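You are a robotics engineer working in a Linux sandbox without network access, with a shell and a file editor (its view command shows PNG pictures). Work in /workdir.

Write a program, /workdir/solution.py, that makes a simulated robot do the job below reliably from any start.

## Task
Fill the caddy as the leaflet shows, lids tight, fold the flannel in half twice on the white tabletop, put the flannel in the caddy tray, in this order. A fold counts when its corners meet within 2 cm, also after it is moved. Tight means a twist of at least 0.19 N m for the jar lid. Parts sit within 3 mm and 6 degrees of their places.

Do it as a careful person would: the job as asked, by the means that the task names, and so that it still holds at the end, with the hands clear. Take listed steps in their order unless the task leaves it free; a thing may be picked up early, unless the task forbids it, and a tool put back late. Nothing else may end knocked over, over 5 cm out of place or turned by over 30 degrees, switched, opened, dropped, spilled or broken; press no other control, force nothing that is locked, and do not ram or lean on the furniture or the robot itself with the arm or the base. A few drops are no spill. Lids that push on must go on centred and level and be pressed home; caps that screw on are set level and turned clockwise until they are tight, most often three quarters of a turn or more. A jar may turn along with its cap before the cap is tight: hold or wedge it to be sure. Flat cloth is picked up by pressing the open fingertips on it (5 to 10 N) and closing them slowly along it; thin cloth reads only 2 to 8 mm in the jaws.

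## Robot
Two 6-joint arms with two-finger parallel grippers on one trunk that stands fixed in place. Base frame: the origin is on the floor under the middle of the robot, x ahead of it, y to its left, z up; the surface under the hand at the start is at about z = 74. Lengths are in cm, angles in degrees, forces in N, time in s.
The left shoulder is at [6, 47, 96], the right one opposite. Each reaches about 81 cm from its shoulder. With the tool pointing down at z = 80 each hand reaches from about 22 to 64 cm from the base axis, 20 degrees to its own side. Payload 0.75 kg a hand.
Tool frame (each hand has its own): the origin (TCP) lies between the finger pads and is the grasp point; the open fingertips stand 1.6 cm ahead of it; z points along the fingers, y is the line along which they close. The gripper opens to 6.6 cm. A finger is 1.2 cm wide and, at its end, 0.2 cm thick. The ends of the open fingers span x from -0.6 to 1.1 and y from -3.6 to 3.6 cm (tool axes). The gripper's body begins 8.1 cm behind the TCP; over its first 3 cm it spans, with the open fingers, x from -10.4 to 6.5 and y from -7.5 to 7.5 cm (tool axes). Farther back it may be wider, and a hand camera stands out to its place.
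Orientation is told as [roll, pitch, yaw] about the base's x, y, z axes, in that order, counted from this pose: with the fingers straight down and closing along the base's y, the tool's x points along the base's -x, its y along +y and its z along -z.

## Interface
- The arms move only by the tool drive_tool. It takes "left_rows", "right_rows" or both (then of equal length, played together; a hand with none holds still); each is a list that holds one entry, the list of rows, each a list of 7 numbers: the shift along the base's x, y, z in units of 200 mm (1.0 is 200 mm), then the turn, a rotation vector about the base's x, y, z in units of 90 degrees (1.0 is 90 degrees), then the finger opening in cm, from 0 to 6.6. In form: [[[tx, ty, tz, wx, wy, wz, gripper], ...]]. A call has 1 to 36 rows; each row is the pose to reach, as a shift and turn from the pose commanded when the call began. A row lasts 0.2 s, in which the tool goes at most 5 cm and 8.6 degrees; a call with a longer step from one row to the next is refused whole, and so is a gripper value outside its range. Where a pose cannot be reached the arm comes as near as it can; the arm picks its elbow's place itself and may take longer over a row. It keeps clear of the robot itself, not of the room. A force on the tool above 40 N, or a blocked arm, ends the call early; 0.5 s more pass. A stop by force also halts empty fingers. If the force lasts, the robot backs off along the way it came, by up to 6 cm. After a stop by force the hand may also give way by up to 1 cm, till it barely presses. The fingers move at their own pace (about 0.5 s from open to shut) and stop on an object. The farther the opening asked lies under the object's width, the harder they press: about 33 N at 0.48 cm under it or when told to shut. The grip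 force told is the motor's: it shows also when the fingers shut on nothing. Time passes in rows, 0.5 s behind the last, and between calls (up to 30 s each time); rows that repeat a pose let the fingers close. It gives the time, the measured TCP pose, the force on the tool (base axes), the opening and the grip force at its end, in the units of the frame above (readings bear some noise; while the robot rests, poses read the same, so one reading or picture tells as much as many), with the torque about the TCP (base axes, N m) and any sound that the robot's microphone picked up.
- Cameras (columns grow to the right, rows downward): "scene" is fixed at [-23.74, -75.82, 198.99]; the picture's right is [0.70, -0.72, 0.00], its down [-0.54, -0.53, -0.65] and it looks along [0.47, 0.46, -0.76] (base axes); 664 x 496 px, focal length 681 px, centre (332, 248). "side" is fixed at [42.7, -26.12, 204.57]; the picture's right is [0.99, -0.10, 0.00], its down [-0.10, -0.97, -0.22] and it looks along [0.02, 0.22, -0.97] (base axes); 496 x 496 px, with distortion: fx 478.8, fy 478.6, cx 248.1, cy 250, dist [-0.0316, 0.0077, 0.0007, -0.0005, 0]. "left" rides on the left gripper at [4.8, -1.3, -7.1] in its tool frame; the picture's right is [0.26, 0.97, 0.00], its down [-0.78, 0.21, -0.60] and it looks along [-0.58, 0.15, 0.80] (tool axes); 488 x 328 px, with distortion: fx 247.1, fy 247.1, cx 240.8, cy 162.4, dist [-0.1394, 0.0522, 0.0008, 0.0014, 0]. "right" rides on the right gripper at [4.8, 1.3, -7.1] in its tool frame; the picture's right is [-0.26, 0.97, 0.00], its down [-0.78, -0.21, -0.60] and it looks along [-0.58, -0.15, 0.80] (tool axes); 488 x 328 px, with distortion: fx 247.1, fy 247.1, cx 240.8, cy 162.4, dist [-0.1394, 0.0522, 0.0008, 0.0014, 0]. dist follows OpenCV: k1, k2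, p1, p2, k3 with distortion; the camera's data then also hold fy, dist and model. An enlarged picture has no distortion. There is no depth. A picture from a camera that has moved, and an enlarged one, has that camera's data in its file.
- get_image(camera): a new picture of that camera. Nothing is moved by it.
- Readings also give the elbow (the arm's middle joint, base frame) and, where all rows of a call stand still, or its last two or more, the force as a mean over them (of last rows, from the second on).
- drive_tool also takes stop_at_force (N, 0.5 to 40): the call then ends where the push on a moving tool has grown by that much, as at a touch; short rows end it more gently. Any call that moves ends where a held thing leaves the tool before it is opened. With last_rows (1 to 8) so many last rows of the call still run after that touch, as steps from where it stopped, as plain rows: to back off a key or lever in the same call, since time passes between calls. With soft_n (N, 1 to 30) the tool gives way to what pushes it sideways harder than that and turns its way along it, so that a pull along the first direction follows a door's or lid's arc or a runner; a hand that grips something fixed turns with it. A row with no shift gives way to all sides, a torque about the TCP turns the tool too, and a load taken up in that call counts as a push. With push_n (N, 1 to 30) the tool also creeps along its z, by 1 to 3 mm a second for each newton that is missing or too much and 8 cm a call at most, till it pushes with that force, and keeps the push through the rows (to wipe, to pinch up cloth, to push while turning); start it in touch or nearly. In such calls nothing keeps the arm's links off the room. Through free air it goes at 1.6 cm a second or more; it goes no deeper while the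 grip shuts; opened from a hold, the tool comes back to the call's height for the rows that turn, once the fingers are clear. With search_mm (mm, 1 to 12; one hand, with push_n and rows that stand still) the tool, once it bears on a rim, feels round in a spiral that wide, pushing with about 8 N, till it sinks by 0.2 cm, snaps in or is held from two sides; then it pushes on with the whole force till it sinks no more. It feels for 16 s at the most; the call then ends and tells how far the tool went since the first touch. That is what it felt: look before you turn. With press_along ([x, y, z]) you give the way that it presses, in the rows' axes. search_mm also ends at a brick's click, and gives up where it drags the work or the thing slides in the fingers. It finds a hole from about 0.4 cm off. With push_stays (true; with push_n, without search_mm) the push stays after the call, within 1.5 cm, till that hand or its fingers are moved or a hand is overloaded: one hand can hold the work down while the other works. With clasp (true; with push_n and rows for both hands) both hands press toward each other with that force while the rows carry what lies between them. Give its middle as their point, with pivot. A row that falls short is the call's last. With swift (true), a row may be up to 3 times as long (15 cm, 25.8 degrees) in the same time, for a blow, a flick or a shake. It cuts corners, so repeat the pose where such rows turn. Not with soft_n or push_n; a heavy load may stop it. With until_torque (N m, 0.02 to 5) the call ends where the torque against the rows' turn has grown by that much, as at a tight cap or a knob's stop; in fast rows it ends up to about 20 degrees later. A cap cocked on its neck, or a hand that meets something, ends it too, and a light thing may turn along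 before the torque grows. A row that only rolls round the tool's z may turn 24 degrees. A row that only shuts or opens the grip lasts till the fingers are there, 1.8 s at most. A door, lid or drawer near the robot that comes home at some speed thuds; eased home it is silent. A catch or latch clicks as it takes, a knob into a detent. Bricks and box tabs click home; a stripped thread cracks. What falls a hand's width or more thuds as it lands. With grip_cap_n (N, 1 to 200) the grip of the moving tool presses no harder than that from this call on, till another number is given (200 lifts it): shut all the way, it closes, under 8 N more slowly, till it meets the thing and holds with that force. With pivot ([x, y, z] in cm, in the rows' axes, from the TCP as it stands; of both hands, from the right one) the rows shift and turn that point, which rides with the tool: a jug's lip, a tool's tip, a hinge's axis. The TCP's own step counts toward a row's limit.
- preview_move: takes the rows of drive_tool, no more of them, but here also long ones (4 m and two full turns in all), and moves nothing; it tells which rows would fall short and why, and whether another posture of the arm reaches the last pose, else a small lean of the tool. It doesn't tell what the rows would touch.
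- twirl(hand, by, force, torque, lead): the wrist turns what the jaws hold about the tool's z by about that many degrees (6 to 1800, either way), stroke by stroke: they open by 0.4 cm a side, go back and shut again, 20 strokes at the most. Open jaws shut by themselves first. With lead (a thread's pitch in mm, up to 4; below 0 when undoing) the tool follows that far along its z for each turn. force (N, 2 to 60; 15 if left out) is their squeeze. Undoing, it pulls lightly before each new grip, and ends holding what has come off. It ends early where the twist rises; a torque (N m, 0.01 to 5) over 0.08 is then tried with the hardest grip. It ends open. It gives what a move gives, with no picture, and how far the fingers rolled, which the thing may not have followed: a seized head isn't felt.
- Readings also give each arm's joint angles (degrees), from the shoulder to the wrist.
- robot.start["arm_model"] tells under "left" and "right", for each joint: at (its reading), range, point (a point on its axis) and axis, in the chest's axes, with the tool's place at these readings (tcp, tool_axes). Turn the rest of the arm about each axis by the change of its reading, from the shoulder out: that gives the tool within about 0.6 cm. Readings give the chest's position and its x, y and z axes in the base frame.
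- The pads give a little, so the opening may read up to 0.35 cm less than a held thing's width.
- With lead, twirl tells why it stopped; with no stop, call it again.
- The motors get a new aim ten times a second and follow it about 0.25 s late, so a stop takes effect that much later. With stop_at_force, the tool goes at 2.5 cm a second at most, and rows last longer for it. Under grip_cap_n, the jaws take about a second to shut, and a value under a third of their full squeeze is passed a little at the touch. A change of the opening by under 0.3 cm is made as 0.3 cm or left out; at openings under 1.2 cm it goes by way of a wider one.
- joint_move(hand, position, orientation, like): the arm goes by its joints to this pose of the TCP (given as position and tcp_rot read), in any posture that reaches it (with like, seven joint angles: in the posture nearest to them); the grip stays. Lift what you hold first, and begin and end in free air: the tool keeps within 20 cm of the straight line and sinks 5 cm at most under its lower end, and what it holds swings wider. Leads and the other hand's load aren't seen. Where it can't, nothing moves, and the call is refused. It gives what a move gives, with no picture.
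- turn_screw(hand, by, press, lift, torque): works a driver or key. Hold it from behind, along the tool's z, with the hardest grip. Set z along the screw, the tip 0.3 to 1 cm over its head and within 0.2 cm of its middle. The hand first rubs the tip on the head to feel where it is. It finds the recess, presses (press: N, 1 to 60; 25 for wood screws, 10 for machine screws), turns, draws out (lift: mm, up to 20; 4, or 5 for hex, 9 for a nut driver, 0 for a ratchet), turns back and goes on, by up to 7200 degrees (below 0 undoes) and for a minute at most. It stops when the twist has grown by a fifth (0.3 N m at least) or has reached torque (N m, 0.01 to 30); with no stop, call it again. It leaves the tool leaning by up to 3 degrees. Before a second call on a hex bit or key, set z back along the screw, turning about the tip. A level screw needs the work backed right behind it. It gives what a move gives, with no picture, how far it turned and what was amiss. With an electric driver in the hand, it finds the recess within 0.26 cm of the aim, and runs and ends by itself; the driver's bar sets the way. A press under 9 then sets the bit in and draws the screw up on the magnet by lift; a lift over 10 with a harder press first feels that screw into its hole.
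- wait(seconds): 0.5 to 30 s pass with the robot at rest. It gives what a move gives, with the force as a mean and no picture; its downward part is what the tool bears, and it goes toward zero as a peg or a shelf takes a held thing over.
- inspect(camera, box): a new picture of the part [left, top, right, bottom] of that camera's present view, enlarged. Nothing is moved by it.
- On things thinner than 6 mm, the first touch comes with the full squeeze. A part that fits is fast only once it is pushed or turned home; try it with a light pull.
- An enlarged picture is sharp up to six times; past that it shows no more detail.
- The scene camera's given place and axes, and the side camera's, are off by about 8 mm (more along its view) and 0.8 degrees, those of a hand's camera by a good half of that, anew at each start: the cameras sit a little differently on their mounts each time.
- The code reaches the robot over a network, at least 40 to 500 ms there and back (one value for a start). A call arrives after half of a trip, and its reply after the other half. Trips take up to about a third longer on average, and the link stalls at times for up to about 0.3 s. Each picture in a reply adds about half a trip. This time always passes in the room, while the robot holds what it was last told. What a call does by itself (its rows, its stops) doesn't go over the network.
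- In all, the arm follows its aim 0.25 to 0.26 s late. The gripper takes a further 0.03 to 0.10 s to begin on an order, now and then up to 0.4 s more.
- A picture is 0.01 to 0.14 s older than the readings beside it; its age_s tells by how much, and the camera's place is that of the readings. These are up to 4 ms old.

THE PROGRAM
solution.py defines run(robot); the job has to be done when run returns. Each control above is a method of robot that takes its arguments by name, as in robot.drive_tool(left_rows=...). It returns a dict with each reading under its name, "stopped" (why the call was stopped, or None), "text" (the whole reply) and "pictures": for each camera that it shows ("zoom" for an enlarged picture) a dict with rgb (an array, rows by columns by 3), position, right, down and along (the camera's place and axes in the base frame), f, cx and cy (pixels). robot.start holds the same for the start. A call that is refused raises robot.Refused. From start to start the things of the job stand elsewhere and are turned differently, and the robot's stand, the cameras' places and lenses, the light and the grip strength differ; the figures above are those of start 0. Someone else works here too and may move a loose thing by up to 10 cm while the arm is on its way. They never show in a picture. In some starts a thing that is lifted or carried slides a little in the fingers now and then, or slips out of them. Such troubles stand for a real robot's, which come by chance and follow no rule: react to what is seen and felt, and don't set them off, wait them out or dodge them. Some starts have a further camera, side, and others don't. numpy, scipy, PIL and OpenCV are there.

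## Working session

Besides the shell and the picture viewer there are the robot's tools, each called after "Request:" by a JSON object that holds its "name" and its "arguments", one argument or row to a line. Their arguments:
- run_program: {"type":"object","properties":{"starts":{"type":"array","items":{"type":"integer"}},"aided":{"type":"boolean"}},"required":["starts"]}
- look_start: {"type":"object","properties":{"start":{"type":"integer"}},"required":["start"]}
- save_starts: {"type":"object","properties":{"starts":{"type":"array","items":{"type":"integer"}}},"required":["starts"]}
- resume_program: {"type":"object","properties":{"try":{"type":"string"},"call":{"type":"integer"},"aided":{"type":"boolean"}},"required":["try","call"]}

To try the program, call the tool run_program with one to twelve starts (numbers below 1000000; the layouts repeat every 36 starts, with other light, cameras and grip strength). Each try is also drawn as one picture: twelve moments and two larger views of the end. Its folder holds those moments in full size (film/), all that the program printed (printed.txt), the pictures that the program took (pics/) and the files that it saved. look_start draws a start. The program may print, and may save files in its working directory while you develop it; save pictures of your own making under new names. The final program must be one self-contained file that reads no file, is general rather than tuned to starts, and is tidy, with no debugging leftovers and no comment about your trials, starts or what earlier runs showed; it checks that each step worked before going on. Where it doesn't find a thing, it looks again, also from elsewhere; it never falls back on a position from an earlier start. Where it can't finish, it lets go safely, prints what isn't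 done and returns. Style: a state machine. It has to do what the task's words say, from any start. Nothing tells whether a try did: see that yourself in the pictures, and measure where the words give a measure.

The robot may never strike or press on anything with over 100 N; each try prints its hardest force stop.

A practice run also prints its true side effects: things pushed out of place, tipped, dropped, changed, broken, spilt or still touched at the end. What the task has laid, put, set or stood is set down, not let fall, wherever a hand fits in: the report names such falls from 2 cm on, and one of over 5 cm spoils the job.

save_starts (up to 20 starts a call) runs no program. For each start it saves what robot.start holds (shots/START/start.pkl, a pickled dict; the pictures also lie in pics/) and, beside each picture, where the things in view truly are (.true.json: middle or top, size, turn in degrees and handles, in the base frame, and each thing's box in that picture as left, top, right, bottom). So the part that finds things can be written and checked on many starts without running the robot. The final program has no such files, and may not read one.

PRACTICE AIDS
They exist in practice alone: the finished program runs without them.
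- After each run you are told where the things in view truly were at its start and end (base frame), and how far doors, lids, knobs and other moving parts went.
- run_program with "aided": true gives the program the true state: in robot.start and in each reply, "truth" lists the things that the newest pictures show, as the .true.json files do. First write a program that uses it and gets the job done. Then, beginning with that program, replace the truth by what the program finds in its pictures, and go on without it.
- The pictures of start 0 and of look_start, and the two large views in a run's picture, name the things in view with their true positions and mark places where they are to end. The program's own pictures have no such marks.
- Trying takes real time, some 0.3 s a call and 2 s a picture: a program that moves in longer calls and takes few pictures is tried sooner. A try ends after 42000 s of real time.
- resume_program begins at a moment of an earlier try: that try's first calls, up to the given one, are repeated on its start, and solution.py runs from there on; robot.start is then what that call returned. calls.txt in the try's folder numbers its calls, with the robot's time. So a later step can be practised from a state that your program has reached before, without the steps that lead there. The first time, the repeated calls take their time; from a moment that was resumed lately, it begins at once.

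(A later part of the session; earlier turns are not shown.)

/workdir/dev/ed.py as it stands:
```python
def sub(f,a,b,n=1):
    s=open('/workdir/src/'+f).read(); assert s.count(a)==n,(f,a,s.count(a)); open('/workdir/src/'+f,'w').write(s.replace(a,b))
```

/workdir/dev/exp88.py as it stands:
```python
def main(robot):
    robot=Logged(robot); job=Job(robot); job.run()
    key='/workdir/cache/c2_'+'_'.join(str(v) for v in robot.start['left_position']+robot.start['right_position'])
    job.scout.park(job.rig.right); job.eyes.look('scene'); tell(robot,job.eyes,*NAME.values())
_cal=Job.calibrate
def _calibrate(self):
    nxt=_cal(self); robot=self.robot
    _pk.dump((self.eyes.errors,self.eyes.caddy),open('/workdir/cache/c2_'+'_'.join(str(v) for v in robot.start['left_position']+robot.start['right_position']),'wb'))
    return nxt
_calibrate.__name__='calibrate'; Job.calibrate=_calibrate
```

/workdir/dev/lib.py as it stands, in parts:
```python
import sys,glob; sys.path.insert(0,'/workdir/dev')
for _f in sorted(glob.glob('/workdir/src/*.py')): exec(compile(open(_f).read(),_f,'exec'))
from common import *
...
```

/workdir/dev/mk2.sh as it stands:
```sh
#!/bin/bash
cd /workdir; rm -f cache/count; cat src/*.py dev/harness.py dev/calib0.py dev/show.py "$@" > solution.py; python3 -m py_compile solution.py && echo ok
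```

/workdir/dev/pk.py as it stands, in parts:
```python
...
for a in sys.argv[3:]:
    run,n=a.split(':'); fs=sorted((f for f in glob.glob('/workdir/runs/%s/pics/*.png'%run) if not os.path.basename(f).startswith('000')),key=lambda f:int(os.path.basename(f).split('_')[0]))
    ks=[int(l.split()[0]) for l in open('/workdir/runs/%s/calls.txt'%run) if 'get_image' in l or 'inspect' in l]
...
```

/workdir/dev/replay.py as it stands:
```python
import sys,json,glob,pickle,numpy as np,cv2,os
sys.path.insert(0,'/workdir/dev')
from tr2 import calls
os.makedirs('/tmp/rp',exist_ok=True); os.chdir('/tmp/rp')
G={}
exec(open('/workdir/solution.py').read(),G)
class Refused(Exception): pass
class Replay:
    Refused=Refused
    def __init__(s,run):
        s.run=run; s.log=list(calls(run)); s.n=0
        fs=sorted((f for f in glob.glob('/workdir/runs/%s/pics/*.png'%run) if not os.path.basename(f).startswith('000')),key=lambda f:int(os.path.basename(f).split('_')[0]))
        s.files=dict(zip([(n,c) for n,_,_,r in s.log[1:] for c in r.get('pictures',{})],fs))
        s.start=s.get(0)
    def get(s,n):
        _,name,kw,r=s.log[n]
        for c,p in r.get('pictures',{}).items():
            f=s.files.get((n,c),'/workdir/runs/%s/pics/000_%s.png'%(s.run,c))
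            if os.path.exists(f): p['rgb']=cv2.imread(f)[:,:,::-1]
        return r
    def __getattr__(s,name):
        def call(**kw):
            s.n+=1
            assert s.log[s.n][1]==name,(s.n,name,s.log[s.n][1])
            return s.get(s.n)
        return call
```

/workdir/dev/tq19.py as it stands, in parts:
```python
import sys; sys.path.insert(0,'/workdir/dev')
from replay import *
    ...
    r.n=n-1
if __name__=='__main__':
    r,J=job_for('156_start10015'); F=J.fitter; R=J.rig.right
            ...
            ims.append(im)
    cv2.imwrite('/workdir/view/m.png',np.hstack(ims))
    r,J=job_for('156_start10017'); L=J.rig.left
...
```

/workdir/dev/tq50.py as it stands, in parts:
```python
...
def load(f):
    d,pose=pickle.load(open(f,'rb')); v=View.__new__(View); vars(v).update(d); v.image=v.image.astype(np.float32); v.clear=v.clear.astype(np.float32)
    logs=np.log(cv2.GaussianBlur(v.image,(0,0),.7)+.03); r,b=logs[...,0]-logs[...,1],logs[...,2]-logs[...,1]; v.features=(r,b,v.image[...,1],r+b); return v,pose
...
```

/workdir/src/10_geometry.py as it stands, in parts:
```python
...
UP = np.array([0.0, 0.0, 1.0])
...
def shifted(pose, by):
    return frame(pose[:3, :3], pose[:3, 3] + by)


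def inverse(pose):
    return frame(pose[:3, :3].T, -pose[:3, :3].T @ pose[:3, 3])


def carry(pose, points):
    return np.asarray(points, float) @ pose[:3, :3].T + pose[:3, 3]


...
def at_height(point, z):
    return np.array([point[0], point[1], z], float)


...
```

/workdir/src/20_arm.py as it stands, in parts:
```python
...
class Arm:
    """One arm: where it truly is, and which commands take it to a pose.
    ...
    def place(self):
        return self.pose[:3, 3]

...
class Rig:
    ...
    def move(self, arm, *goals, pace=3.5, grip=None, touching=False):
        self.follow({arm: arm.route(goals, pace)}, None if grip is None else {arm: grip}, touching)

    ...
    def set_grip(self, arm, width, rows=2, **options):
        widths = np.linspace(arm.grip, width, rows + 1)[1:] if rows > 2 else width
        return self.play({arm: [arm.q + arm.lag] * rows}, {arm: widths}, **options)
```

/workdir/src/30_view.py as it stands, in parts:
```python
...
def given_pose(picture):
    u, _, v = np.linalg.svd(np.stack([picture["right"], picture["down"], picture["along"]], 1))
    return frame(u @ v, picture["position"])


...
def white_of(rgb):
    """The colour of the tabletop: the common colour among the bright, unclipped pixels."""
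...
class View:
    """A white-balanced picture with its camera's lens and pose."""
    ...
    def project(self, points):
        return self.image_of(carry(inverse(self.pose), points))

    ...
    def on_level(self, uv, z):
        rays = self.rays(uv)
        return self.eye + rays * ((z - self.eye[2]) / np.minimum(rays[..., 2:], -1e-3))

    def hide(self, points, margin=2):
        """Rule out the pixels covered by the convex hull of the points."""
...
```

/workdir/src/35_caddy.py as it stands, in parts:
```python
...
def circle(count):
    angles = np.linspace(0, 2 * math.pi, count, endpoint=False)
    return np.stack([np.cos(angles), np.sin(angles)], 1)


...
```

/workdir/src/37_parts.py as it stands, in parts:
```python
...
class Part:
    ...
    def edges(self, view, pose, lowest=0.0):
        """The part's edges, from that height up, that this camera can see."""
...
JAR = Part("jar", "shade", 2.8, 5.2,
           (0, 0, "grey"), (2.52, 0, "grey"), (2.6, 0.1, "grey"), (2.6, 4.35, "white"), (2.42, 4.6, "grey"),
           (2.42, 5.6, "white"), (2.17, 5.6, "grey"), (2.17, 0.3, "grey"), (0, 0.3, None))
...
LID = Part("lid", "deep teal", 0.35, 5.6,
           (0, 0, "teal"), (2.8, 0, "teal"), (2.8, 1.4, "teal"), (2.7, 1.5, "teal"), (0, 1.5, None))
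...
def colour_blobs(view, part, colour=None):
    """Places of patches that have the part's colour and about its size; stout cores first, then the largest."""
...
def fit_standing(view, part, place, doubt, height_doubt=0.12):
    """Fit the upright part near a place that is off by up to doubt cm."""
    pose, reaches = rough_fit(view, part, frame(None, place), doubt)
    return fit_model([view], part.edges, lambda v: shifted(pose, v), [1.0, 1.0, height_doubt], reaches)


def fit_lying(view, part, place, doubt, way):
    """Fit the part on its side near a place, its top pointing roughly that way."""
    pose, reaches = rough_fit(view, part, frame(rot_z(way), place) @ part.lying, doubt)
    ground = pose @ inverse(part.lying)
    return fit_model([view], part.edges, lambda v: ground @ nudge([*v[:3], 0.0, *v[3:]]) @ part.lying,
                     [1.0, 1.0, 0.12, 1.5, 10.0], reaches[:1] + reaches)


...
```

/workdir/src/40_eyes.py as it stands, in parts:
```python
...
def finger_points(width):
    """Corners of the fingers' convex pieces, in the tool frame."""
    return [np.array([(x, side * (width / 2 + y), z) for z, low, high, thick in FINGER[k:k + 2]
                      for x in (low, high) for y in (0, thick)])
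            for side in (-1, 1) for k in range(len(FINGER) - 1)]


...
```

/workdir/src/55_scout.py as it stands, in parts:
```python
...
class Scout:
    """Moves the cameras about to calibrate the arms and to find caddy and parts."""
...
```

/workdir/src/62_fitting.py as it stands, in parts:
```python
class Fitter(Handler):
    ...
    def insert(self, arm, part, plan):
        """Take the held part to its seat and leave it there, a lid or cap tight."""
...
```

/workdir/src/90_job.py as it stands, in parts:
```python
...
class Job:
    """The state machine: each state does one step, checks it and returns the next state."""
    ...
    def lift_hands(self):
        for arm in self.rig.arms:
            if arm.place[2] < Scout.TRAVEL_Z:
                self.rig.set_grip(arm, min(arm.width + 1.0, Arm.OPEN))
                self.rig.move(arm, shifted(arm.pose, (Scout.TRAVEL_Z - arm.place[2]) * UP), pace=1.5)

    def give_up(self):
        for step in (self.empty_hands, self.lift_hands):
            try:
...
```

```bash
cd /workdir && cat dev/tq19.py | cut -c1-220; cat > dev/tq55.py <<'E'
import sys,time,json; sys.path.insert(0,'/workdir/dev'); sys.path.insert(0,'/workdir')
import glob; exec(''.join(l for f in sorted(glob.glob('/workdir/src/*.py')) for l in open(f) if not l.rstrip().endswith('#dbg')))
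def pic(f):
    p=json.load(open(f+'.json')); p['rgb']=cv2.imread(f+'.png')[:,:,::-1]; return p
def view_of(run,name,width=0.0):
    D='/workdir/runs/%s/pics/'%run; cam=name.split('_')[1]; p=pic(D+name); v=View(p,given_pose(p),white_of(pic(D+'000_'+('right' if cam=='zoom' else cam))['rgb']))
    s=1 if cam!='left' else -1
    mount=given_pose(dict(position=[4.8,1.3*s,-7.1],right=[-.26*s,.97,0],down=[-.78,-.21*s,-.6],along=[-.58,-.15*s,.8]))
    for f in finger_points(width): v.hide(carry(v.pose@inverse(mount),f))
    return v
def draw(v,part,poses,k=2):
    im=cv2.resize((np.clip(v.image,0,1.1)**.8/1.08*255).astype(np.uint8)[:,:,::-1].copy(),None,fx=k,fy=k)
    for pose,c in zip(poses,[(0,0,255),(255,0,0),(0,160,0)]):
        for p in v.project(carry(pose,part.edges(v,pose).points)): cv2.circle(im,tuple(int(round(k*x+.5)) for x in p),1,c,-1)
    return im
if __name__=='__main__':
    ims=[]
    for name,uv in (('138_right',(340,120)),('111_right',(205,120))):
        v=view_of('201_start10109',name); t=at_height(v.on_level(np.array(uv),76.6),74); t0=time.time()
        F=sorted((fit_lying(v,JAR,t,2.1,w) for w in np.radians(np.arange(0,360,20))),key=merit,reverse=True); S=fit_standing(v,JAR,t,2.1)
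        print(name,t.round(1),time.time()-t0,[(round(f.support,2),f.count,f.pose[:2,2].round(1).tolist()) for f in F[:4]],S.support,S.count)
        print([[b[:2].round().tolist() for b in colour_blobs(v,JAR,c)] for c in ('shade','white')])
        ims.append(draw(v,JAR,[F[0].pose])[:400,250:850])
    cv2.imwrite('/workdir/view/m.png',np.hstack(ims))
E
python3 dev/tq55.py
```

```text
import sys; sys.path.insert(0,'/workdir/dev')
from replay import *
globals().update(G); G['dbg']=lambda *a: print(*[np.round(x,2) if not isinstance(x,(str,list)) else (np.array(x).tolist() if isinstance(x,list) else x) for x in a])
def job_for(run):
    r=Replay(run); J=Job(r); cached_calibration(r,J.rig,J.eyes,J.scout); return r,J
def at(r,J,n):
    k=n
    while 'right_position' not in r.log[k][3]: k-=1
    for a in J.rig.arms: a.read(r.log[k][3])
    r.n=n-1
if __name__=='__main__':
    r,J=job_for('156_start10015'); F=J.fitter; R=J.rig.right
    at(r,J,420); F.held=inverse(R.pose)@frame(None,carry(R.pose,PAD)-4.1*UP); F.held[1,3]=0
    for n in (420,423,425): at(r,J,n); F.check_hold(R,BRUSH,J.eyes.look('right'))
    h=F.held
    for n in (425,436,448):
        at(r,J,n)
        try: F.check_swing(R,BRUSH)
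        except Trouble as e: print(e)
    ims=[]
    for n,ang in ((425,0),(436,-3),(436,-6)):
        at(r,J,n); v=J.eyes.look('right'); b=R.pose@h; pv=frame(R.pose[:3,:3],carry(b,5.4*UP)); P=pv@frame(rot_y(math.radians(ang)))@inverse(pv)@b
        for im in (np.clip(v.image*255,0,255).astype(np.uint8)[:,:,::-1],cv2.cvtColor((255*v.material('beech')*(.5+.5*v.clear)).astype(np.uint8),cv2.COLOR_GRAY2BGR)):
            im=cv2.resize(im[80:200,210:266],None,fx=4,fy=4,interpolation=cv2.INTER_CUBIC)
            for u in v.project(carry(P,BRUSH.edges(v,P).points)): cv2.circle(im,tuple(((u-[210,80]+.5)*4).astype(int)),1,(0,0,255),-1)
            ims.append(im)
    cv2.imwrite('/workdir/view/m.png',np.hstack(ims))
    r,J=job_for('156_start10017'); L=J.rig.left
    for f in sorted(glob.glob('/workdir/runs/155_start10017/pics/*_left.json')):
        if not 80<int(os.path.basename(f)[:3])<106: continue
        p=json.load(open(f)); p['rgb']=cv2.imread(f[:-4]+'png')[:,:,::-1]
        L.q=L.kin.backward(given_pose(p)@inverse(L.given_mount)); v=View(p,L.pose@L.mount,J.eyes.white['left'])
        for fg in finger_points(6.6): v.hide(carry(L.pose,fg))
        t=np.array([38.1,59.6,74.]); fit=fit_standing(v,JAR,t,2.1)
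        d=J.bench.detect(v,JAR); print(f[-14:],d and d.pose[:2,3].round(1)); 0 and print('angle',round(angle_between(v.eye-t,UP)),'blobs',[np.round(b[:2]).tolist() for b in colour_blobs(v,JAR)][:8],'true fit',round(fit.s
        if 0 and '093' in f: cv2.imwrite('/workdir/view/m.png',np.hstack([p['rgb'][:,:,::-1],cv2.cvtColor((255*v.material('shade')*v.clear).astype(np.uint8),cv2.COLOR_GRAY2BGR)]))
138_right [ 33.8 -14.7  74. ] 0.8904726505279541 [(0.4, 53, [0.8, -0.6]), (0.38, 45, [0.0, 1.0]), (0.33, 52, [-0.8, 0.5]), (0.36, 43, [0.1, 1.0])] 0.19095477386934673 38
[[[18.0, -51.0], [32.0, -17.0], [19.0, -41.0], [30.0, -20.0], [37.0, -37.0], [28.0, -31.0], [23.0, -41.0], [35.0, -21.0], [23.0, -1.0], [26.0, -36.0], [28.0, -37.0], [24.0, -4.0], [27.0, -39.0], [44.0, 11.0]], [[41.0, 9.0], [29.0, -23.0], [37.0, -36.0], [35.0, -22.0]]]
111_right [ 34.7 -13.7  74. ] 0.8010513782501221 [(0.59, 46, [0.6, 0.8]), (0.5, 39, [1.0, 0.0]), (0.52, 34, [0.8, -0.6]), (0.45, 44, [0.0, -1.0])] 0.28846153846153844 45
[[[19.0, -26.0], [20.0, 16.0], [32.0, -12.0], [33.0, -17.0], [30.0, -8.0], [20.0, -5.0], [19.0, -21.0], [31.0, -16.0], [44.0, -36.0], [24.0, 16.0], [29.0, -8.0], [46.0, -41.0], [27.0, -39.0], [30.0, -23.0], [23.0, -31.0], [42.0, -52.0], [32.0, 18.0], [29.0, -37.0], [28.0, -31.0], [26.0, -34.0]], [[30.0, -22.0]]]
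```

View /workdir/view/m.png

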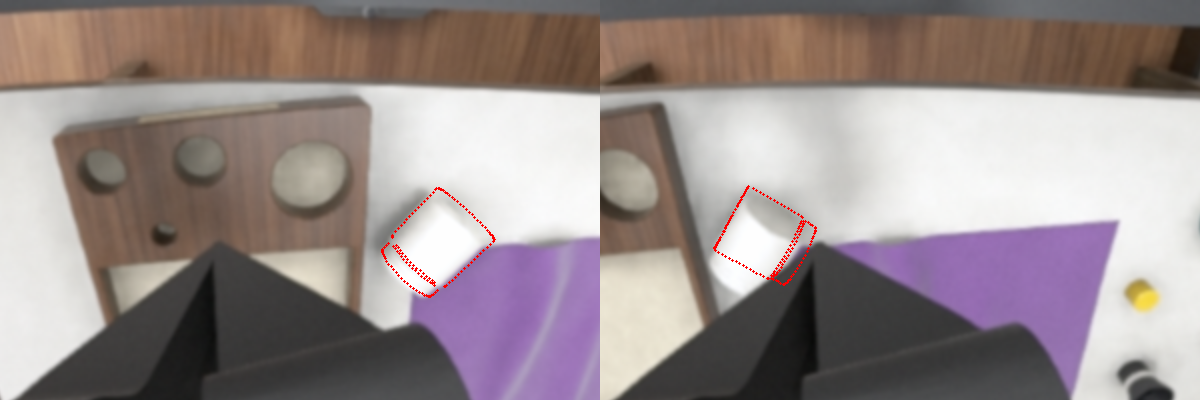

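```bash
cd /workdir && grep -E "left the tool|slipped out" runs/1[3-9]*/printed.txt runs/20*/printed.txt | cut -c1-150; ls -d runs/1[5-9]*_start* runs/20*_start* | sed 's/.*start//' | sort -u | wc -l; for f in $(grep -lE "left the tool|slipped out" runs/1[3-9]*/debug.txt); do echo $f; grep -E -B3 "left the tool|slipped out" $f | cut -c1-110 | head -4; done
```

```text
runs/145_start3603/printed.txt:seat: stopped in row 21 (right hand): the held thing left the tool; the commanded pose is now the measured one
runs/162_start10035/printed.txt:hand_over: stopped in row 3 (left hand): the held thing left the tool; the commanded pose is now the measured one
runs/162_start10039/printed.txt:seat: stopped in row 5 (right hand): the held thing left the tool; the commanded pose is now the measured one
runs/172_start10053/printed.txt:seat: stopped in row 12 (right hand): the held thing left the tool; the commanded pose is now the measured one
runs/173_start10061/printed.txt:hand_over: stopped in row 8 (left hand): the held thing left the tool; the commanded pose is now the measured one
runs/173_start10061/printed.txt:hand_over: stopped in row 24 (left hand): the held thing left the tool; the commanded pose is now the measured one
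runs/175_start10076/printed.txt:hand_over: stopped in row 5 (left hand): the held thing left the tool; the commanded pose is now the measured one
runs/201_start10109/printed.txt:seat: stopped in row 7 (right hand): the held thing left the tool; the commanded pose is now the measured one
111
runs/145_start3603/debug.txt
gripped 5.47 0.07 [0.01 0.12 0.11]
hold lid 5.47 [-0.    0.05 -0.07 -0.06 -0.4 ] [0.02 0.02 0.04 0.59 1.31] 0.99 69

TROUBLE 177 seat stopped in row 21 (right hand): the held thing left the tool; the commanded pose is now the m
runs/162_start10035/debug.txt
pick left bottle [ 1.68  0.   -0.99 -0.87] fit [-0.07  0.07  0.21] 0.81 80
gripped 3.01 0.22 [0.21 0.11 0.11]

TROUBLE 256 hand_over stopped in row 3 (left hand): the held thing left the tool; the commanded pose is now th
runs/162_start10039/debug.txt
gripped 2.95 0.03 [0.02 0.06 0.12]
hold bottle 2.95 [-0.06 -0.14 -0.06 -0.01  0.07] [0.04 0.01 0.06 0.25 0.37] 0.78 54

TROUBLE 244 seat stopped in row 5 (right hand): the held thing left the tool; the commanded pose is now the me
runs/172_start10053/debug.txt
gripped 1.24 0.06 [0.14 0.15 0.35]
hold sieve 1.24 [-0.09 -0.04  0.05  0.15  0.72] [0.07 0.04 0.09 0.56 0.81] 1.0 48

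TROUBLE 127 seat stopped in row 12 (right hand): the held thing left the tool; the commanded pose is now the m
runs/173_start10061/debug.txt
gripped 1.24 0.02 [ 0.07  0.09 -0.02]
hold sieve 1.24 [-0.04 -0.02  0.07  0.15  0.3 ] [0.08 0.04 0.11 0.59 0.98] 0.98 43

TROUBLE 113 hand_over stopped in row 8 (left hand): the held thing left the tool; the commanded pose is now th
runs/175_start10076/debug.txt
gripped 4.96 0.05 [ 0.02 -0.06 -0.03]
hold jar 4.96 [ 0.05 -0.03 -0.38 -0.25 -0.75] [0.01 0.02 0.03 0.35 0.22] 0.56 78

TROUBLE 65 hand_over stopped in row 5 (left hand): the held thing left the tool; the commanded pose is now the
```

```bash
cd /workdir && python3 - <<'E'
import sys; sys.path.insert(0,'dev')
from ed import sub
sub('90_job.py','''                self.rig.move(arm, shifted(arm.pose, (Scout.TRAVEL_Z - arm.place[2]) * UP), pace=1.5)
''','''                self.rig.move(arm, shifted(arm.pose, (Scout.TRAVEL_Z - arm.place[2]) * UP), pace=1.5)
            if arm.grip < Arm.OPEN:
                self.rig.set_grip(arm, Arm.OPEN, 4)
''')
E
grep -n "def put_down" -A16 src/7*.py; cat > dev/exp103.py <<'E'
_ch=Job.choose
def _choose(self):
    return None if self.calibrated and LID not in self.to_do else _ch(self)
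_choose.__name__='choose'; Job.choose=_choose
E
dev/mk2.sh dev/exp88.py dev/exp103.py
```

```text
src/72_touch.py:282:    def put_down(self):
src/72_touch.py-283-        """Lower cloth that is still in the fingers onto what lies below, let go and draw the fingers out."""
src/72_touch.py-284-        holding = [arm for arm in self.rig.arms if arm.grip < 0.5]
src/72_touch.py-285-        if holding:
src/72_touch.py-286-            over_caddy = min((np.abs(carry(inverse(self.eyes.caddy), arm.tip)[:2]) - CADDY_HALF).max()
src/72_touch.py-287-                             for arm in holding) < 8
src/72_touch.py-288-            drop = max(min(arm.tip[2] for arm in holding) - TABLE_Z - (4.0 if over_caddy else 1.0), 0)
src/72_touch.py-289-            self.rig.play({arm: arm.commands(arm.line(shifted(arm.pose, -drop * UP), 1.2)) for arm in holding},
src/72_touch.py-290-                          stop_at_force=15)
src/72_touch.py-291-            self.rig.play({arm: [arm.q + arm.lag] * 3 for arm in holding}, dict.fromkeys(holding, [0.7, 1.4, 2.0]))
src/72_touch.py-292-        low = [arm for arm in self.rig.arms if arm.tip[2] < TABLE_Z + 5]
src/72_touch.py-293-        if low:
src/72_touch.py-294-            self.rig.move_all({arm: shifted(arm.pose, 2.2 * UP - 4 * arm.pose[:3, 2]) for arm in low}, 1.0)
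ok
```

Request:
{"name": "run_program", "arguments": {
  "starts": [10106,10112,10114,10116],
  "aided": true
}}

```text
start 10106: the program ran to its end; ended at 376 s after 244 calls; force stops 0; side effects: none; picture: runs/202_start10106/film.png
truly, at the start (base frame, cm): caddy middle [47.1, -30.4, 75.5], turned -90.0 degrees; soaking jar middle [28.0, 0.3, 76.8], turned -167.0 degrees; ring sieve middle [29.7, 24.1, 76.3], turned 88.0 degrees; silver wash bottle middle [51.5, 23.5, 78.5], turned -78.0 degrees; eye loupe middle [33.5, 35.8, 76.2], turned 126.0 degrees; ring brush middle [49.9, 37.4, 78.5], turned -67.0 degrees; jar lid middle [38.0, 47.1, 74.7], turned 103.0 degrees; bottle cap middle [58.4, 37.9, 75.0], turned -174.0 degrees; flannel middle [50.4, 3.6, 74.2], its own corners [[34.5, 16.7, 74.1], [36.8, -11.7, 74.3], [66.3, -9.6, 74.1], [64.2, 19.0, 74.1]], 97% lying open; white tabletop top [56.2, 7.5, 74.0], turned -90.0 degrees; caddy tray top [51.7, -30.4, 74.8], turned -90.0 degrees
truly, at the end (base frame, cm): caddy middle [47.0, -30.4, 75.5], turned -89.0 degrees; soaking jar middle [36.8, -24.2, 77.6], turned 139.0 degrees; ring sieve middle [36.9, -24.0, 77.5], turned 14.0 degrees; silver wash bottle middle [51.5, 23.5, 78.5], turned -78.0 degrees; eye loupe middle [33.5, 35.8, 76.2], turned 126.0 degrees; ring brush middle [49.9, 37.4, 78.5], turned -67.0 degrees; jar lid middle [36.8, -24.2, 80.0], turned -147.0 degrees; bottle cap middle [58.4, 37.9, 75.0], turned -174.0 degrees; flannel middle [50.4, 3.6, 74.2], its own corners [[34.5, 16.7, 74.1], [36.8, -11.7, 74.3], [66.3, -9.6, 74.1], [64.2, 19.0, 74.1]], 97% lying open; white tabletop top [56.2, 7.5, 74.0], turned -90.0 degrees; caddy tray top [51.6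, -30.4, 74.8], turned -89.0 degrees

start 10112: the program ran to its end; ended at 507 s after 283 calls; force stops 0; side effects: none; picture: runs/202_start10112/film.png
truly, at the start (base frame, cm): caddy middle [39.3, -28.4, 75.5], turned 10.0 degrees; soaking jar middle [35.3, 26.2, 76.8], turned -98.0 degrees; ring sieve middle [28.3, 18.8, 76.3], turned 75.0 degrees; silver wash bottle middle [52.5, 24.1, 78.5], turned 62.0 degrees; eye loupe middle [36.1, 35.3, 76.2], turned 44.0 degrees; ring brush middle [30.4, 41.1, 78.5], turned -120.0 degrees; jar lid middle [31.2, 53.3, 74.7], turned -32.0 degrees; bottle cap middle [29.7, 7.9, 75.0], turned 46.0 degrees; flannel middle [48.2, 4.5, 74.2], its own corners [[31.9, 17.2, 74.1], [34.9, -11.2, 74.3], [64.5, -8.3, 74.1], [61.6, 20.2, 74.1]], 96% lying open; white tabletop top [56.2, 7.5, 74.0], turned -90.0 degrees; caddy tray top [38.5, -23.9, 74.8], turned 10.0 degrees
truly, at the end (base frame, cm): caddy middle [39.3, -28.4, 75.5], turned 10.0 degrees; soaking jar middle [34.6, -39.4, 77.6], turned 146.0 degrees; ring sieve middle [34.6, -39.3, 77.5], turned -21.0 degrees; silver wash bottle middle [52.5, 24.1, 78.5], turned 62.0 degrees; eye loupe middle [36.1, 35.3, 76.2], turned 44.0 degrees; ring brush middle [30.4, 41.1, 78.5], turned -120.0 degrees; jar lid middle [34.6, -39.4, 80.0], turned 40.0 degrees; bottle cap middle [29.7, 7.9, 75.0], turned 46.0 degrees; flannel middle [48.2, 4.5, 74.2], its own corners [[31.9, 17.2, 74.1], [34.9, -11.2, 74.3], [64.5, -8.3, 74.1], [61.6, 20.2, 74.1]], 96% lying open; white tabletop top [56.2, 7.5, 74.0], turned -90.0 degrees; caddy tray top [38.5, -23.9, 74.8], turned 10.0 degrees
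hand_over: the jar is not where it was

start 10114: the program ran to its end; ended at 578 s after 345 calls; force stops 1, the hardest at 46 N; side effects: none; picture: runs/202_start10114/film.png
truly, at the start (base frame, cm): caddy middle [38.4, -29.9, 75.5], turned 176.0 degrees; soaking jar middle [45.5, 52.9, 76.8], turned -68.0 degrees; ring sieve middle [51.7, 30.7, 76.3], turned 147.0 degrees; silver wash bottle middle [40.1, 33.0, 78.5], turned 33.0 degrees; eye loupe middle [32.5, 41.5, 76.2], turned -142.0 degrees; ring brush middle [50.9, 38.3, 78.5], turned -108.0 degrees; jar lid middle [33.5, 23.9, 74.7], turned 174.0 degrees; bottle cap middle [26.5, 34.5, 75.0], turned 87.0 degrees; flannel middle [47.3, 6.4, 74.2], its own corners [[31.2, 19.3, 74.1], [33.9, -9.2, 74.3], [63.5, -6.6, 74.1], [60.8, 22.0, 74.1]], 97% lying open; white tabletop top [56.2, 7.5, 74.0], turned -90.0 degrees; caddy tray top [38.1, -34.5, 74.8], turned 176.0 degrees; leaflet middle [76.5, -8.6, 87.3], turned -90.0 degrees
truly, at the end (base frame, cm): caddy middle [38.3, -29.9, 75.5], turned 176.0 degrees; soaking jar middle [45.3, -20.4, 77.6], turned 146.0 degrees; ring sieve middle [45.4, -20.5, 77.5], turned 66.0 degrees; silver wash bottle middle [40.1, 33.0, 78.5], turned 33.0 degrees; eye loupe middle [32.5, 41.5, 76.2], turned -142.0 degrees; ring brush middle [50.9, 38.3, 78.5], turned -108.0 degrees; jar lid middle [45.3, -20.4, 80.0], turned -105.0 degrees; bottle cap middle [26.5, 34.5, 75.0], turned 87.0 degrees; flannel middle [47.3, 6.4, 74.2], its own corners [[31.2, 19.3, 74.1], [33.9, -9.2, 74.3], [63.5, -6.6, 74.1], [60.8, 22.0, 74.1]], 97% lying open; white tabletop top [56.2, 7.5, 74.0], turned -90.0 degrees; caddy tray top [38.0, -34.5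, 74.8], turned 176.0 degrees
secure: stopped in row 4 (right hand): the force on the tool passed its limit at 46 N (the readings are from after the stop); the commanded pose is now the measured one

start 10116: the program ran to its end; ended at 685 s after 434 calls; force stops 2, the hardest at 47 N; side effects: none; picture: runs/202_start10116/film.png
truly, at the start (base frame, cm): caddy middle [44.4, -29.0, 75.5], turned -68.0 degrees; soaking jar middle [36.8, 34.5, 76.8], turned 49.0 degrees; ring sieve middle [37.9, 56.6, 76.3], turned -4.0 degrees; silver wash bottle middle [39.3, 24.6, 78.5], turned 122.0 degrees; eye loupe middle [27.8, 15.1, 76.2], turned 4.0 degrees; ring brush middle [43.7, 37.4, 78.5], turned -106.0 degrees; jar lid middle [26.2, 40.6, 74.7], turned 100.0 degrees; bottle cap middle [53.2, 44.6, 75.0], turned -69.0 degrees; flannel middle [48.2, 4.5, 74.2], its own corners [[31.9, 17.2, 74.1], [34.9, -11.2, 74.3], [64.5, -8.3, 74.1], [61.6, 20.2, 74.1]], 96% lying open; white tabletop top [56.2, 7.5, 74.0], turned -90.0 degrees; caddy tray top [48.7, -27.3, 74.8], turned -68.0 degrees
truly, at the end (base frame, cm): caddy middle [44.4, -29.0, 75.5], turned -68.0 degrees; soaking jar middle [32.7, -26.8, 77.6], turned -50.0 degrees; ring sieve middle [32.6, -26.8, 77.5], turned -30.0 degrees; silver wash bottle middle [39.3, 24.6, 78.5], turned 122.0 degrees; eye loupe middle [27.8, 15.1, 76.2], turned 4.0 degrees; ring brush middle [43.7, 37.4, 78.5], turned -106.0 degrees; jar lid middle [32.7, -26.8, 80.0], turned -149.0 degrees; bottle cap middle [53.2, 44.6, 75.0], turned -69.0 degrees; flannel middle [48.2, 4.5, 74.2], its own corners [[31.9, 17.2, 74.1], [34.9, -11.2, 74.3], [64.5, -8.3, 74.1], [61.6, 20.2, 74.1]],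 96% lying open; white tabletop top [56.2, 7.5, 74.0], turned -90.0 degrees; caddy tray top [48.7, -27.3, 74.8], turned -68.0 degrees
seat: the jar is not where it was
secure: stopped in row 3 (right hand): the force on the tool passed its limit at 47 N (the readings are from after the stop); the commanded pose is now the measured one
secure: stopped in row 4 (right hand): the force on the tool passed its limit at 44 N (the readings are from after the stop); the commanded pose is now the measured one
```

```bash
cd /workdir && python3 - <<'E'
import glob,re
for d in sorted(glob.glob('runs/202_*')):
    out=[]
    for l in open(d+'/debug.txt'):
        if l.startswith('WEDGE'): out.append(l.strip())
        if l.startswith('bear'):
            r=[float(x) for x in re.findall(r'-?\d+\.?\d*',re.sub('stopped.*hand','',l))]
            out.append(('\n' if r[1]==0 and out and not out[-1].startswith('\n') else '')+'%.0f(%.2f %.0f %.0f %.0f;%.1f %.1f;%d)'%(r[0],r[2],r[3],r[4],r[5],r[6],r[7],r[9])+' STOP'*('stopped' in l))
    print(d,' '.join(out[6:75]))
E
```

```text
runs/202_start10106 
25(-0.00 1 0 14;0.1 -0.0;252) 35(-0.03 0 -0 18;0.1 0.0;252) 40(0.01 -1 -2 23;0.1 0.0;275) 44(0.02 -4 -3 23;0.0 -0.1;298) 47(-0.01 1 1 24;-0.0 -0.0;322) 49(-0.08 -1 -1 27;-0.1 0.0;345) 50(0.03 -3 -3 26;-0.1 0.0;9) 51(-0.04 -2 -1 29;-0.1 0.1;31) 51(0.06 -4 -3 27;-0.1 0.1;55) 52(0.00 2 1 27;-0.1 0.1;78) 53(-0.03 -4 -3 28;-0.1 0.1;101) 53(-0.04 0 1 30;-0.0 0.1;125) 53(-0.01 -1 -1 29;0.1 0.0;147) 53(-0.07 0 -1 28;0.1 0.0;170) 53(-0.05 0 -0 30;0.1 -0.0;194) 
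34(-0.02 2 1 18;0.1 0.0;193) 49(-0.06 1 0 26;0.1 0.0;193) 50(-0.03 1 -1 26;0.1 -0.0;216) 52(-0.04 -1 -2 26;0.1 -0.1;240) 53(-0.06 2 -0 29;0.1 -0.1;262) 53(0.17 -0 -1 30;0.1 -0.1;281) 53(0.14 -3 -4 28;0.0 -0.2;283) 53(0.12 -6 -7 30;-0.1 -0.1;283) 53(0.31 -1 0 30;-0.1 -0.1;283) 53(0.25 1 -0 31;-0.1 -0.1;284) 51(0.26 -3 -4 26;-0.2 -0.0;285) 53(0.19 -4 -4 28;-0.2 0.1;285) 53(0.14 -4 -2 30;-0.2 0.1;285) 53(0.26 -4 -4 26;-0.1 0.1;285) 53(0.21 0 -0 26;-0.0 0.1;285) 
35(-0.10 -0 -0 16;0.0 0.0;285) 49(-0.03 -2 -2 24;0.0 0.0;285) 52(0.31 -0 -4 26;-0.0 0.0;285) 53(0.30 2 -4 28;-0.0 0.0;285) 53(0.19 -0 -6 28;0.0 -0.0;286) 53(0.18 1 -7 28;0.0 0.0;286) 53(0.30 4 -3 22;0.1 0.5;286) 53(0.40 8 -1 21;0.3 0.7;285) 53(0.40 13 2 24;0.5 0.5;286) 53(0.29 15 1 24;0.7 0.2;286) 53(0.31 11 -2 25;0.7 -0.1;286) WEDGE 9.0 0.2 0.39
runs/202_start10112 
25(-0.05 -2 -1 14;0.1 0.0;70) 35(-0.07 1 0 15;0.1 0.1;70) 42(0.12 -1 -1 19;0.1 0.0;93) 47(0.08 -2 -1 21;0.0 -0.0;115) 51(0.03 -0 0 23;0.0 -0.0;139) 53(0.05 -2 -2 27;-0.0 -0.0;161) 53(-0.06 -4 -2 31;-0.1 -0.0;185) 52(-0.02 -2 -0 29;-0.1 0.0;209) 53(-0.03 -2 0 28;-0.1 0.1;231) 53(0.01 -2 1 26;-0.1 0.1;254) 53(0.12 -1 0 30;-0.1 0.2;277) 53(0.10 -1 -0 28;-0.1 0.2;300) 53(-0.08 1 1 30;-0.0 0.2;322) 53(0.07 -1 1 28;0.1 0.1;345) 53(-0.03 0 1 27;0.1 0.1;9) 
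35(-0.03 0 -0 16;-0.0 -0.0;8) 49(-0.02 1 -1 24;-0.0 -0.0;9) 52(0.07 0 -0 27;-0.0 -0.1;31) 53(-0.04 -5 -2 26;-0.1 -0.1;55) 53(0.07 0 0 30;-0.1 -0.0;78) 53(0.21 -1 -1 30;-0.1 0.0;98) 52(0.26 -0 -1 31;-0.0 0.1;100) 52(0.26 -2 -1 31;-0.0 0.0;100) 51(0.19 -3 -2 28;-0.0 0.1;102) 51(0.25 0 1 28;-0.0 0.1;102) 52(0.27 -0 1 30;0.0 0.1;103) 51(0.23 1 -1 29;0.0 0.1;102) 51(0.28 2 1 28;0.0 0.1;103) 52(0.28 -2 0 28;0.1 0.1;103) 52(0.32 3 1 32;0.1 0.1;103) 
33(-0.11 2 1 20;0.1 0.0;103) 46(-0.09 3 1 27;0.1 0.0;103) 47(0.28 0 -3 29;0.1 0.0;103) 47(0.27 -4 -5 30;0.0 0.0;103) 47(0.30 -2 -5 28;0.0 0.0;104) 48(0.43 -1 -6 30;-0.0 0.0;105) 47(0.24 1 -4 23;0.1 0.2;106) 50(0.32 -0 -6 25;0.2 0.3;106) 52(0.31 2 -5 24;0.3 0.2;106) 53(0.33 5 -7 24;0.3 0.0;106) 53(0.39 2 -8 29;0.3 -0.1;106) WEDGE 9.0 0.27 0.35
runs/202_start10114 
25(0.02 -1 -0 12;0.0 0.0;170) 35(0.01 1 0 18;0.0 0.0;170) 40(0.09 -0 -1 22;0.0 -0.0;192) 44(0.09 -5 -3 24;-0.0 -0.1;215) 47(0.15 -4 -4 26;-0.1 -0.1;239) 48(0.12 -5 -3 27;-0.1 -0.1;261) 49(0.09 3 2 29;-0.1 -0.1;284) 50(0.13 -1 -0 28;-0.2 -0.0;307) 50(0.09 0 -1 30;-0.2 0.0;330) 50(0.05 6 2 31;-0.2 0.0;354) 49(0.11 -6 -4 26;-0.2 0.1;16) 50(0.09 -3 -2 28;-0.2 0.1;40) 51(0.10 -1 -1 27;-0.1 0.1;62) 52(0.06 -1 -1 29;-0.1 0.1;85) 52(0.11 -0 0 31;-0.0 0.0;108) 
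33(0.01 -1 -1 16;0.2 0.0;108) 47(-0.02 -0 -0 24;0.2 -0.0;108) 49(0.04 -3 -2 27;0.1 -0.1;132) 50(0.13 1 -0 28;0.1 -0.2;154) 51(0.14 -4 -3 29;0.1 -0.3;178) 51(0.13 -8 -6 28;-0.1 -0.3;201) 51(0.10 -9 -6 29;-0.1 -0.3;224) 51(0.26 -10 -7 30;-0.2 -0.2;242) 51(0.27 -10 -7 30;-0.3 -0.0;243) 50(0.29 -4 -2 32;-0.4 0.1;247) 49(0.32 -6 -3 30;-0.4 0.2;249) 48(0.30 -4 -1 31;-0.3 0.3;250) 47(0.30 1 1 29;-0.2 0.4;249) 47(0.23 6 4 28;-0.1 0.4;249) 48(0.19 0 0 26;-0.0 0.4;250) 
32(-0.05 -4 -2 18;0.1 0.0;249) 45(-0.02 -3 -2 26;0.1 -0.0;249) 47(0.21 5 -0 31;0.1 -0.0;249) 46(0.35 1 -3 27;0.0 -0.1;249) 47(0.35 1 -5 28;-0.0 -0.1;249) 47(0.33 -5 -10 28;-0.1 -0.1;250) 48(0.37 0 -6 24;0.0 0.4;249) 50(0.25 5 -5 25;0.3 0.5;249) 52(0.35 4 -4 24;0.4 0.2;249) 53(0.30 5 -5 27;0.5 -0.1;249) 53(0.36 8 -4 28;0.5 -0.3;250) WEDGE 9.0 0.15 0.26 
35(-0.02 0 0 19;0.1 0.1;249) 49(0.02 3 2 28;0.1 0.1;249) 50(0.25 2 3 29;0.1 -0.1;249) 50(0.25 -0 3 28;0.2 -0.1;249) 50(0.41 -6 0 29;0.1 -0.1;249) 50(0.21 -4 3 32;0.1 -0.2;250) 49(0.35 -7 -1 33;0.1 -0.8;250) 47(-0.06 -1 0 3;-0.1 -1.2;251) STOP 
30(0.01 3 2 20;0.1 -0.0;251) 43(-0.02 -1 -1 25;0.1 -0.0;251) 45(0.29 0 -0 27;0.0 -0.1;251) 46(0.29 -2 -1 29;-0.0 -0.1;251) 46(0.38 -0 -1 31;-0.0 -0.1;251) 45(0.38 -4 -3 27;-0.1 -0.0;251) 46(0.30 -6 -6 29;-0.1 -0.0;251) 46(0.35 -6 -4 29;-0.1 0.0;251) 46(0.32 -5 -4 31;-0.2 0.1;251) 45(0.24 -5 -3 28;-0.2 0.1;251) 46(0.30 -7 -5 27;-0.2 0.1;251) 47(0.25 -2 -1 31;-0.2 0.2;251) 46(0.22 -5 -5 26;-0.2 0.1;251) 47(0.31 -2 -3 28;-0.1 0.1;251) 48(0.29 1 0 31;-0.1 0.1;251) 
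31(-0.01 -1 -0 16;0.1 0.2;251) 43(0.01 2 2 23;0.1 0.1;251) 46(0.24 1 0 25;0.1 0.0;251) 48(0.26 0 -0 27;0.2 -0.1;251)
runs/202_start10116 
25(0.04 -2 -1 13;0.1 0.1;57) 35(0.04 1 0 18;0.1 0.1;57) 40(0.12 -0 -1 20;0.0 0.1;80) 45(0.14 -1 -1 22;0.0 0.1;102) 49(0.15 -0 0 28;-0.0 0.1;126) 49(0.20 0 2 27;-0.0 0.1;148) 50(0.10 1 1 26;-0.1 0.1;172) 52(0.14 -3 -0 28;-0.1 0.1;195) 53(0.16 -2 -0 27;-0.1 0.1;217) 53(0.18 2 1 26;-0.1 0.1;241) 53(0.07 0 1 26;-0.1 0.1;263) 53(0.11 1 1 27;-0.0 0.1;286) 53(0.09 1 0 26;0.0 0.1;309) 53(0.04 1 0 27;0.0 0.0;331) 53(0.10 1 1 27;0.0 0.0;354) 
35(-0.00 -4 -3 19;-0.0 -0.0;354) 49(0.01 -3 -2 27;-0.0 -0.0;354) 50(0.17 -1 1 26;-0.0 -0.0;17) 52(0.18 -1 0 28;-0.1 -0.0;40) 52(0.15 -4 -3 25;-0.1 0.0;63) 53(0.35 -5 -3 28;-0.1 0.0;83) 53(0.32 -2 -0 27;-0.1 0.1;84) 53(0.41 -0 -2 30;-0.1 0.1;88) 53(0.41 -1 -0 27;-0.1 0.1;89) 
35(0.06 0 1 15;0.0 -0.0;89) 49(0.04 3 2 22;0.0 -0.0;89) 52(0.28 1 -1 29;-0.0 0.0;88) 52(0.39 1 -4 26;-0.1 0.0;89) 53(0.42 3 -2 28;-0.1 0.1;89) WEDGE 9.0 0.24 0.26 
35(0.04 -3 -2 19;-0.0 -0.0;88) 49(0.06 -2 -1 27;-0.0 -0.0;88) 50(0.22 -2 1 30;0.0 -0.0;89) 50(0.21 -3 2 29;0.1 -0.0;88) 50(0.29 -1 4 28;0.0 -0.0;89) 50(0.19 -5 4 32;0.0 -0.1;91) 49(0.28 -7 -2 33;0.1 -0.7;92) 47(-0.05 -0 0 5;0.0 -0.7;99) STOP 
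31(0.00 1 -0 18;0.1 -0.0;98) 43(0.02 -1 -1 25;0.1 -0.0;98) 45(0.30 -2 -1 26;0.0 0.0;99) 47(0.28 -2 -1 28;0.0 0.0;99) 47(0.33 -3 -2 31;-0.0 0.0;98) 47(0.37 -3 -1 28;-0.0 0.1;99) 47(0.37 -4 -2 29;-0.0 0.1;99) 47(0.38 -2 -1 31;-0.0 0.1;99) 46(0.37 -1 -1 28;-0.1 0.1;99) 47(0.29 -3 -1 28;-0.1 0.1;99) 47(0.35 1 1 27;-0.1 0.2;99) 48(0.31 -2 1 24;-0.1 0.2;99) 50(0.38 2 1 28;0.0 0.2;99) 51(0.37 3 1 28;0.1 0.1;98) 51(0.35 1 -1 30;0.1 0.1;99) 
33(0.07 -1 -1 16;-0.0 0.1;99) 47(0.08 -1 -1 21;-0.1 0.1;99) 50(0.22 1 -1 30;-0.0 0.1;99) 50(0.29 -5 -2 25;-0.0 0.1;99) 52(0.31 -2 -2 27;-0.0 0.1;99) 53(0.37 2 1 31;-0.0 0.1;99) 52(0.34 -1 -2 30;-0.0 0.0;98) 51(0.36 0 -1 30;-0.0 -0.0;99) 51(0.34 -0 -2 29;-0.1 -0.0;99) 51(0.36 -0 -1 28;-0.1 0.0;98) 51(0.25 -2 -1 30;-0.1 0.1;99) 51(0.33 -1 0 30;-0.1 0.2;99) 50(0.31 -2 -1 30;-0.1 0.2;98) 49(0.33 2 3 28;-0.1 0.2;99) 50(0.37 3 2 29;-0.0 0.2;99) 
32(0.05 1 -0 18;0.0 -0.0;99)
```

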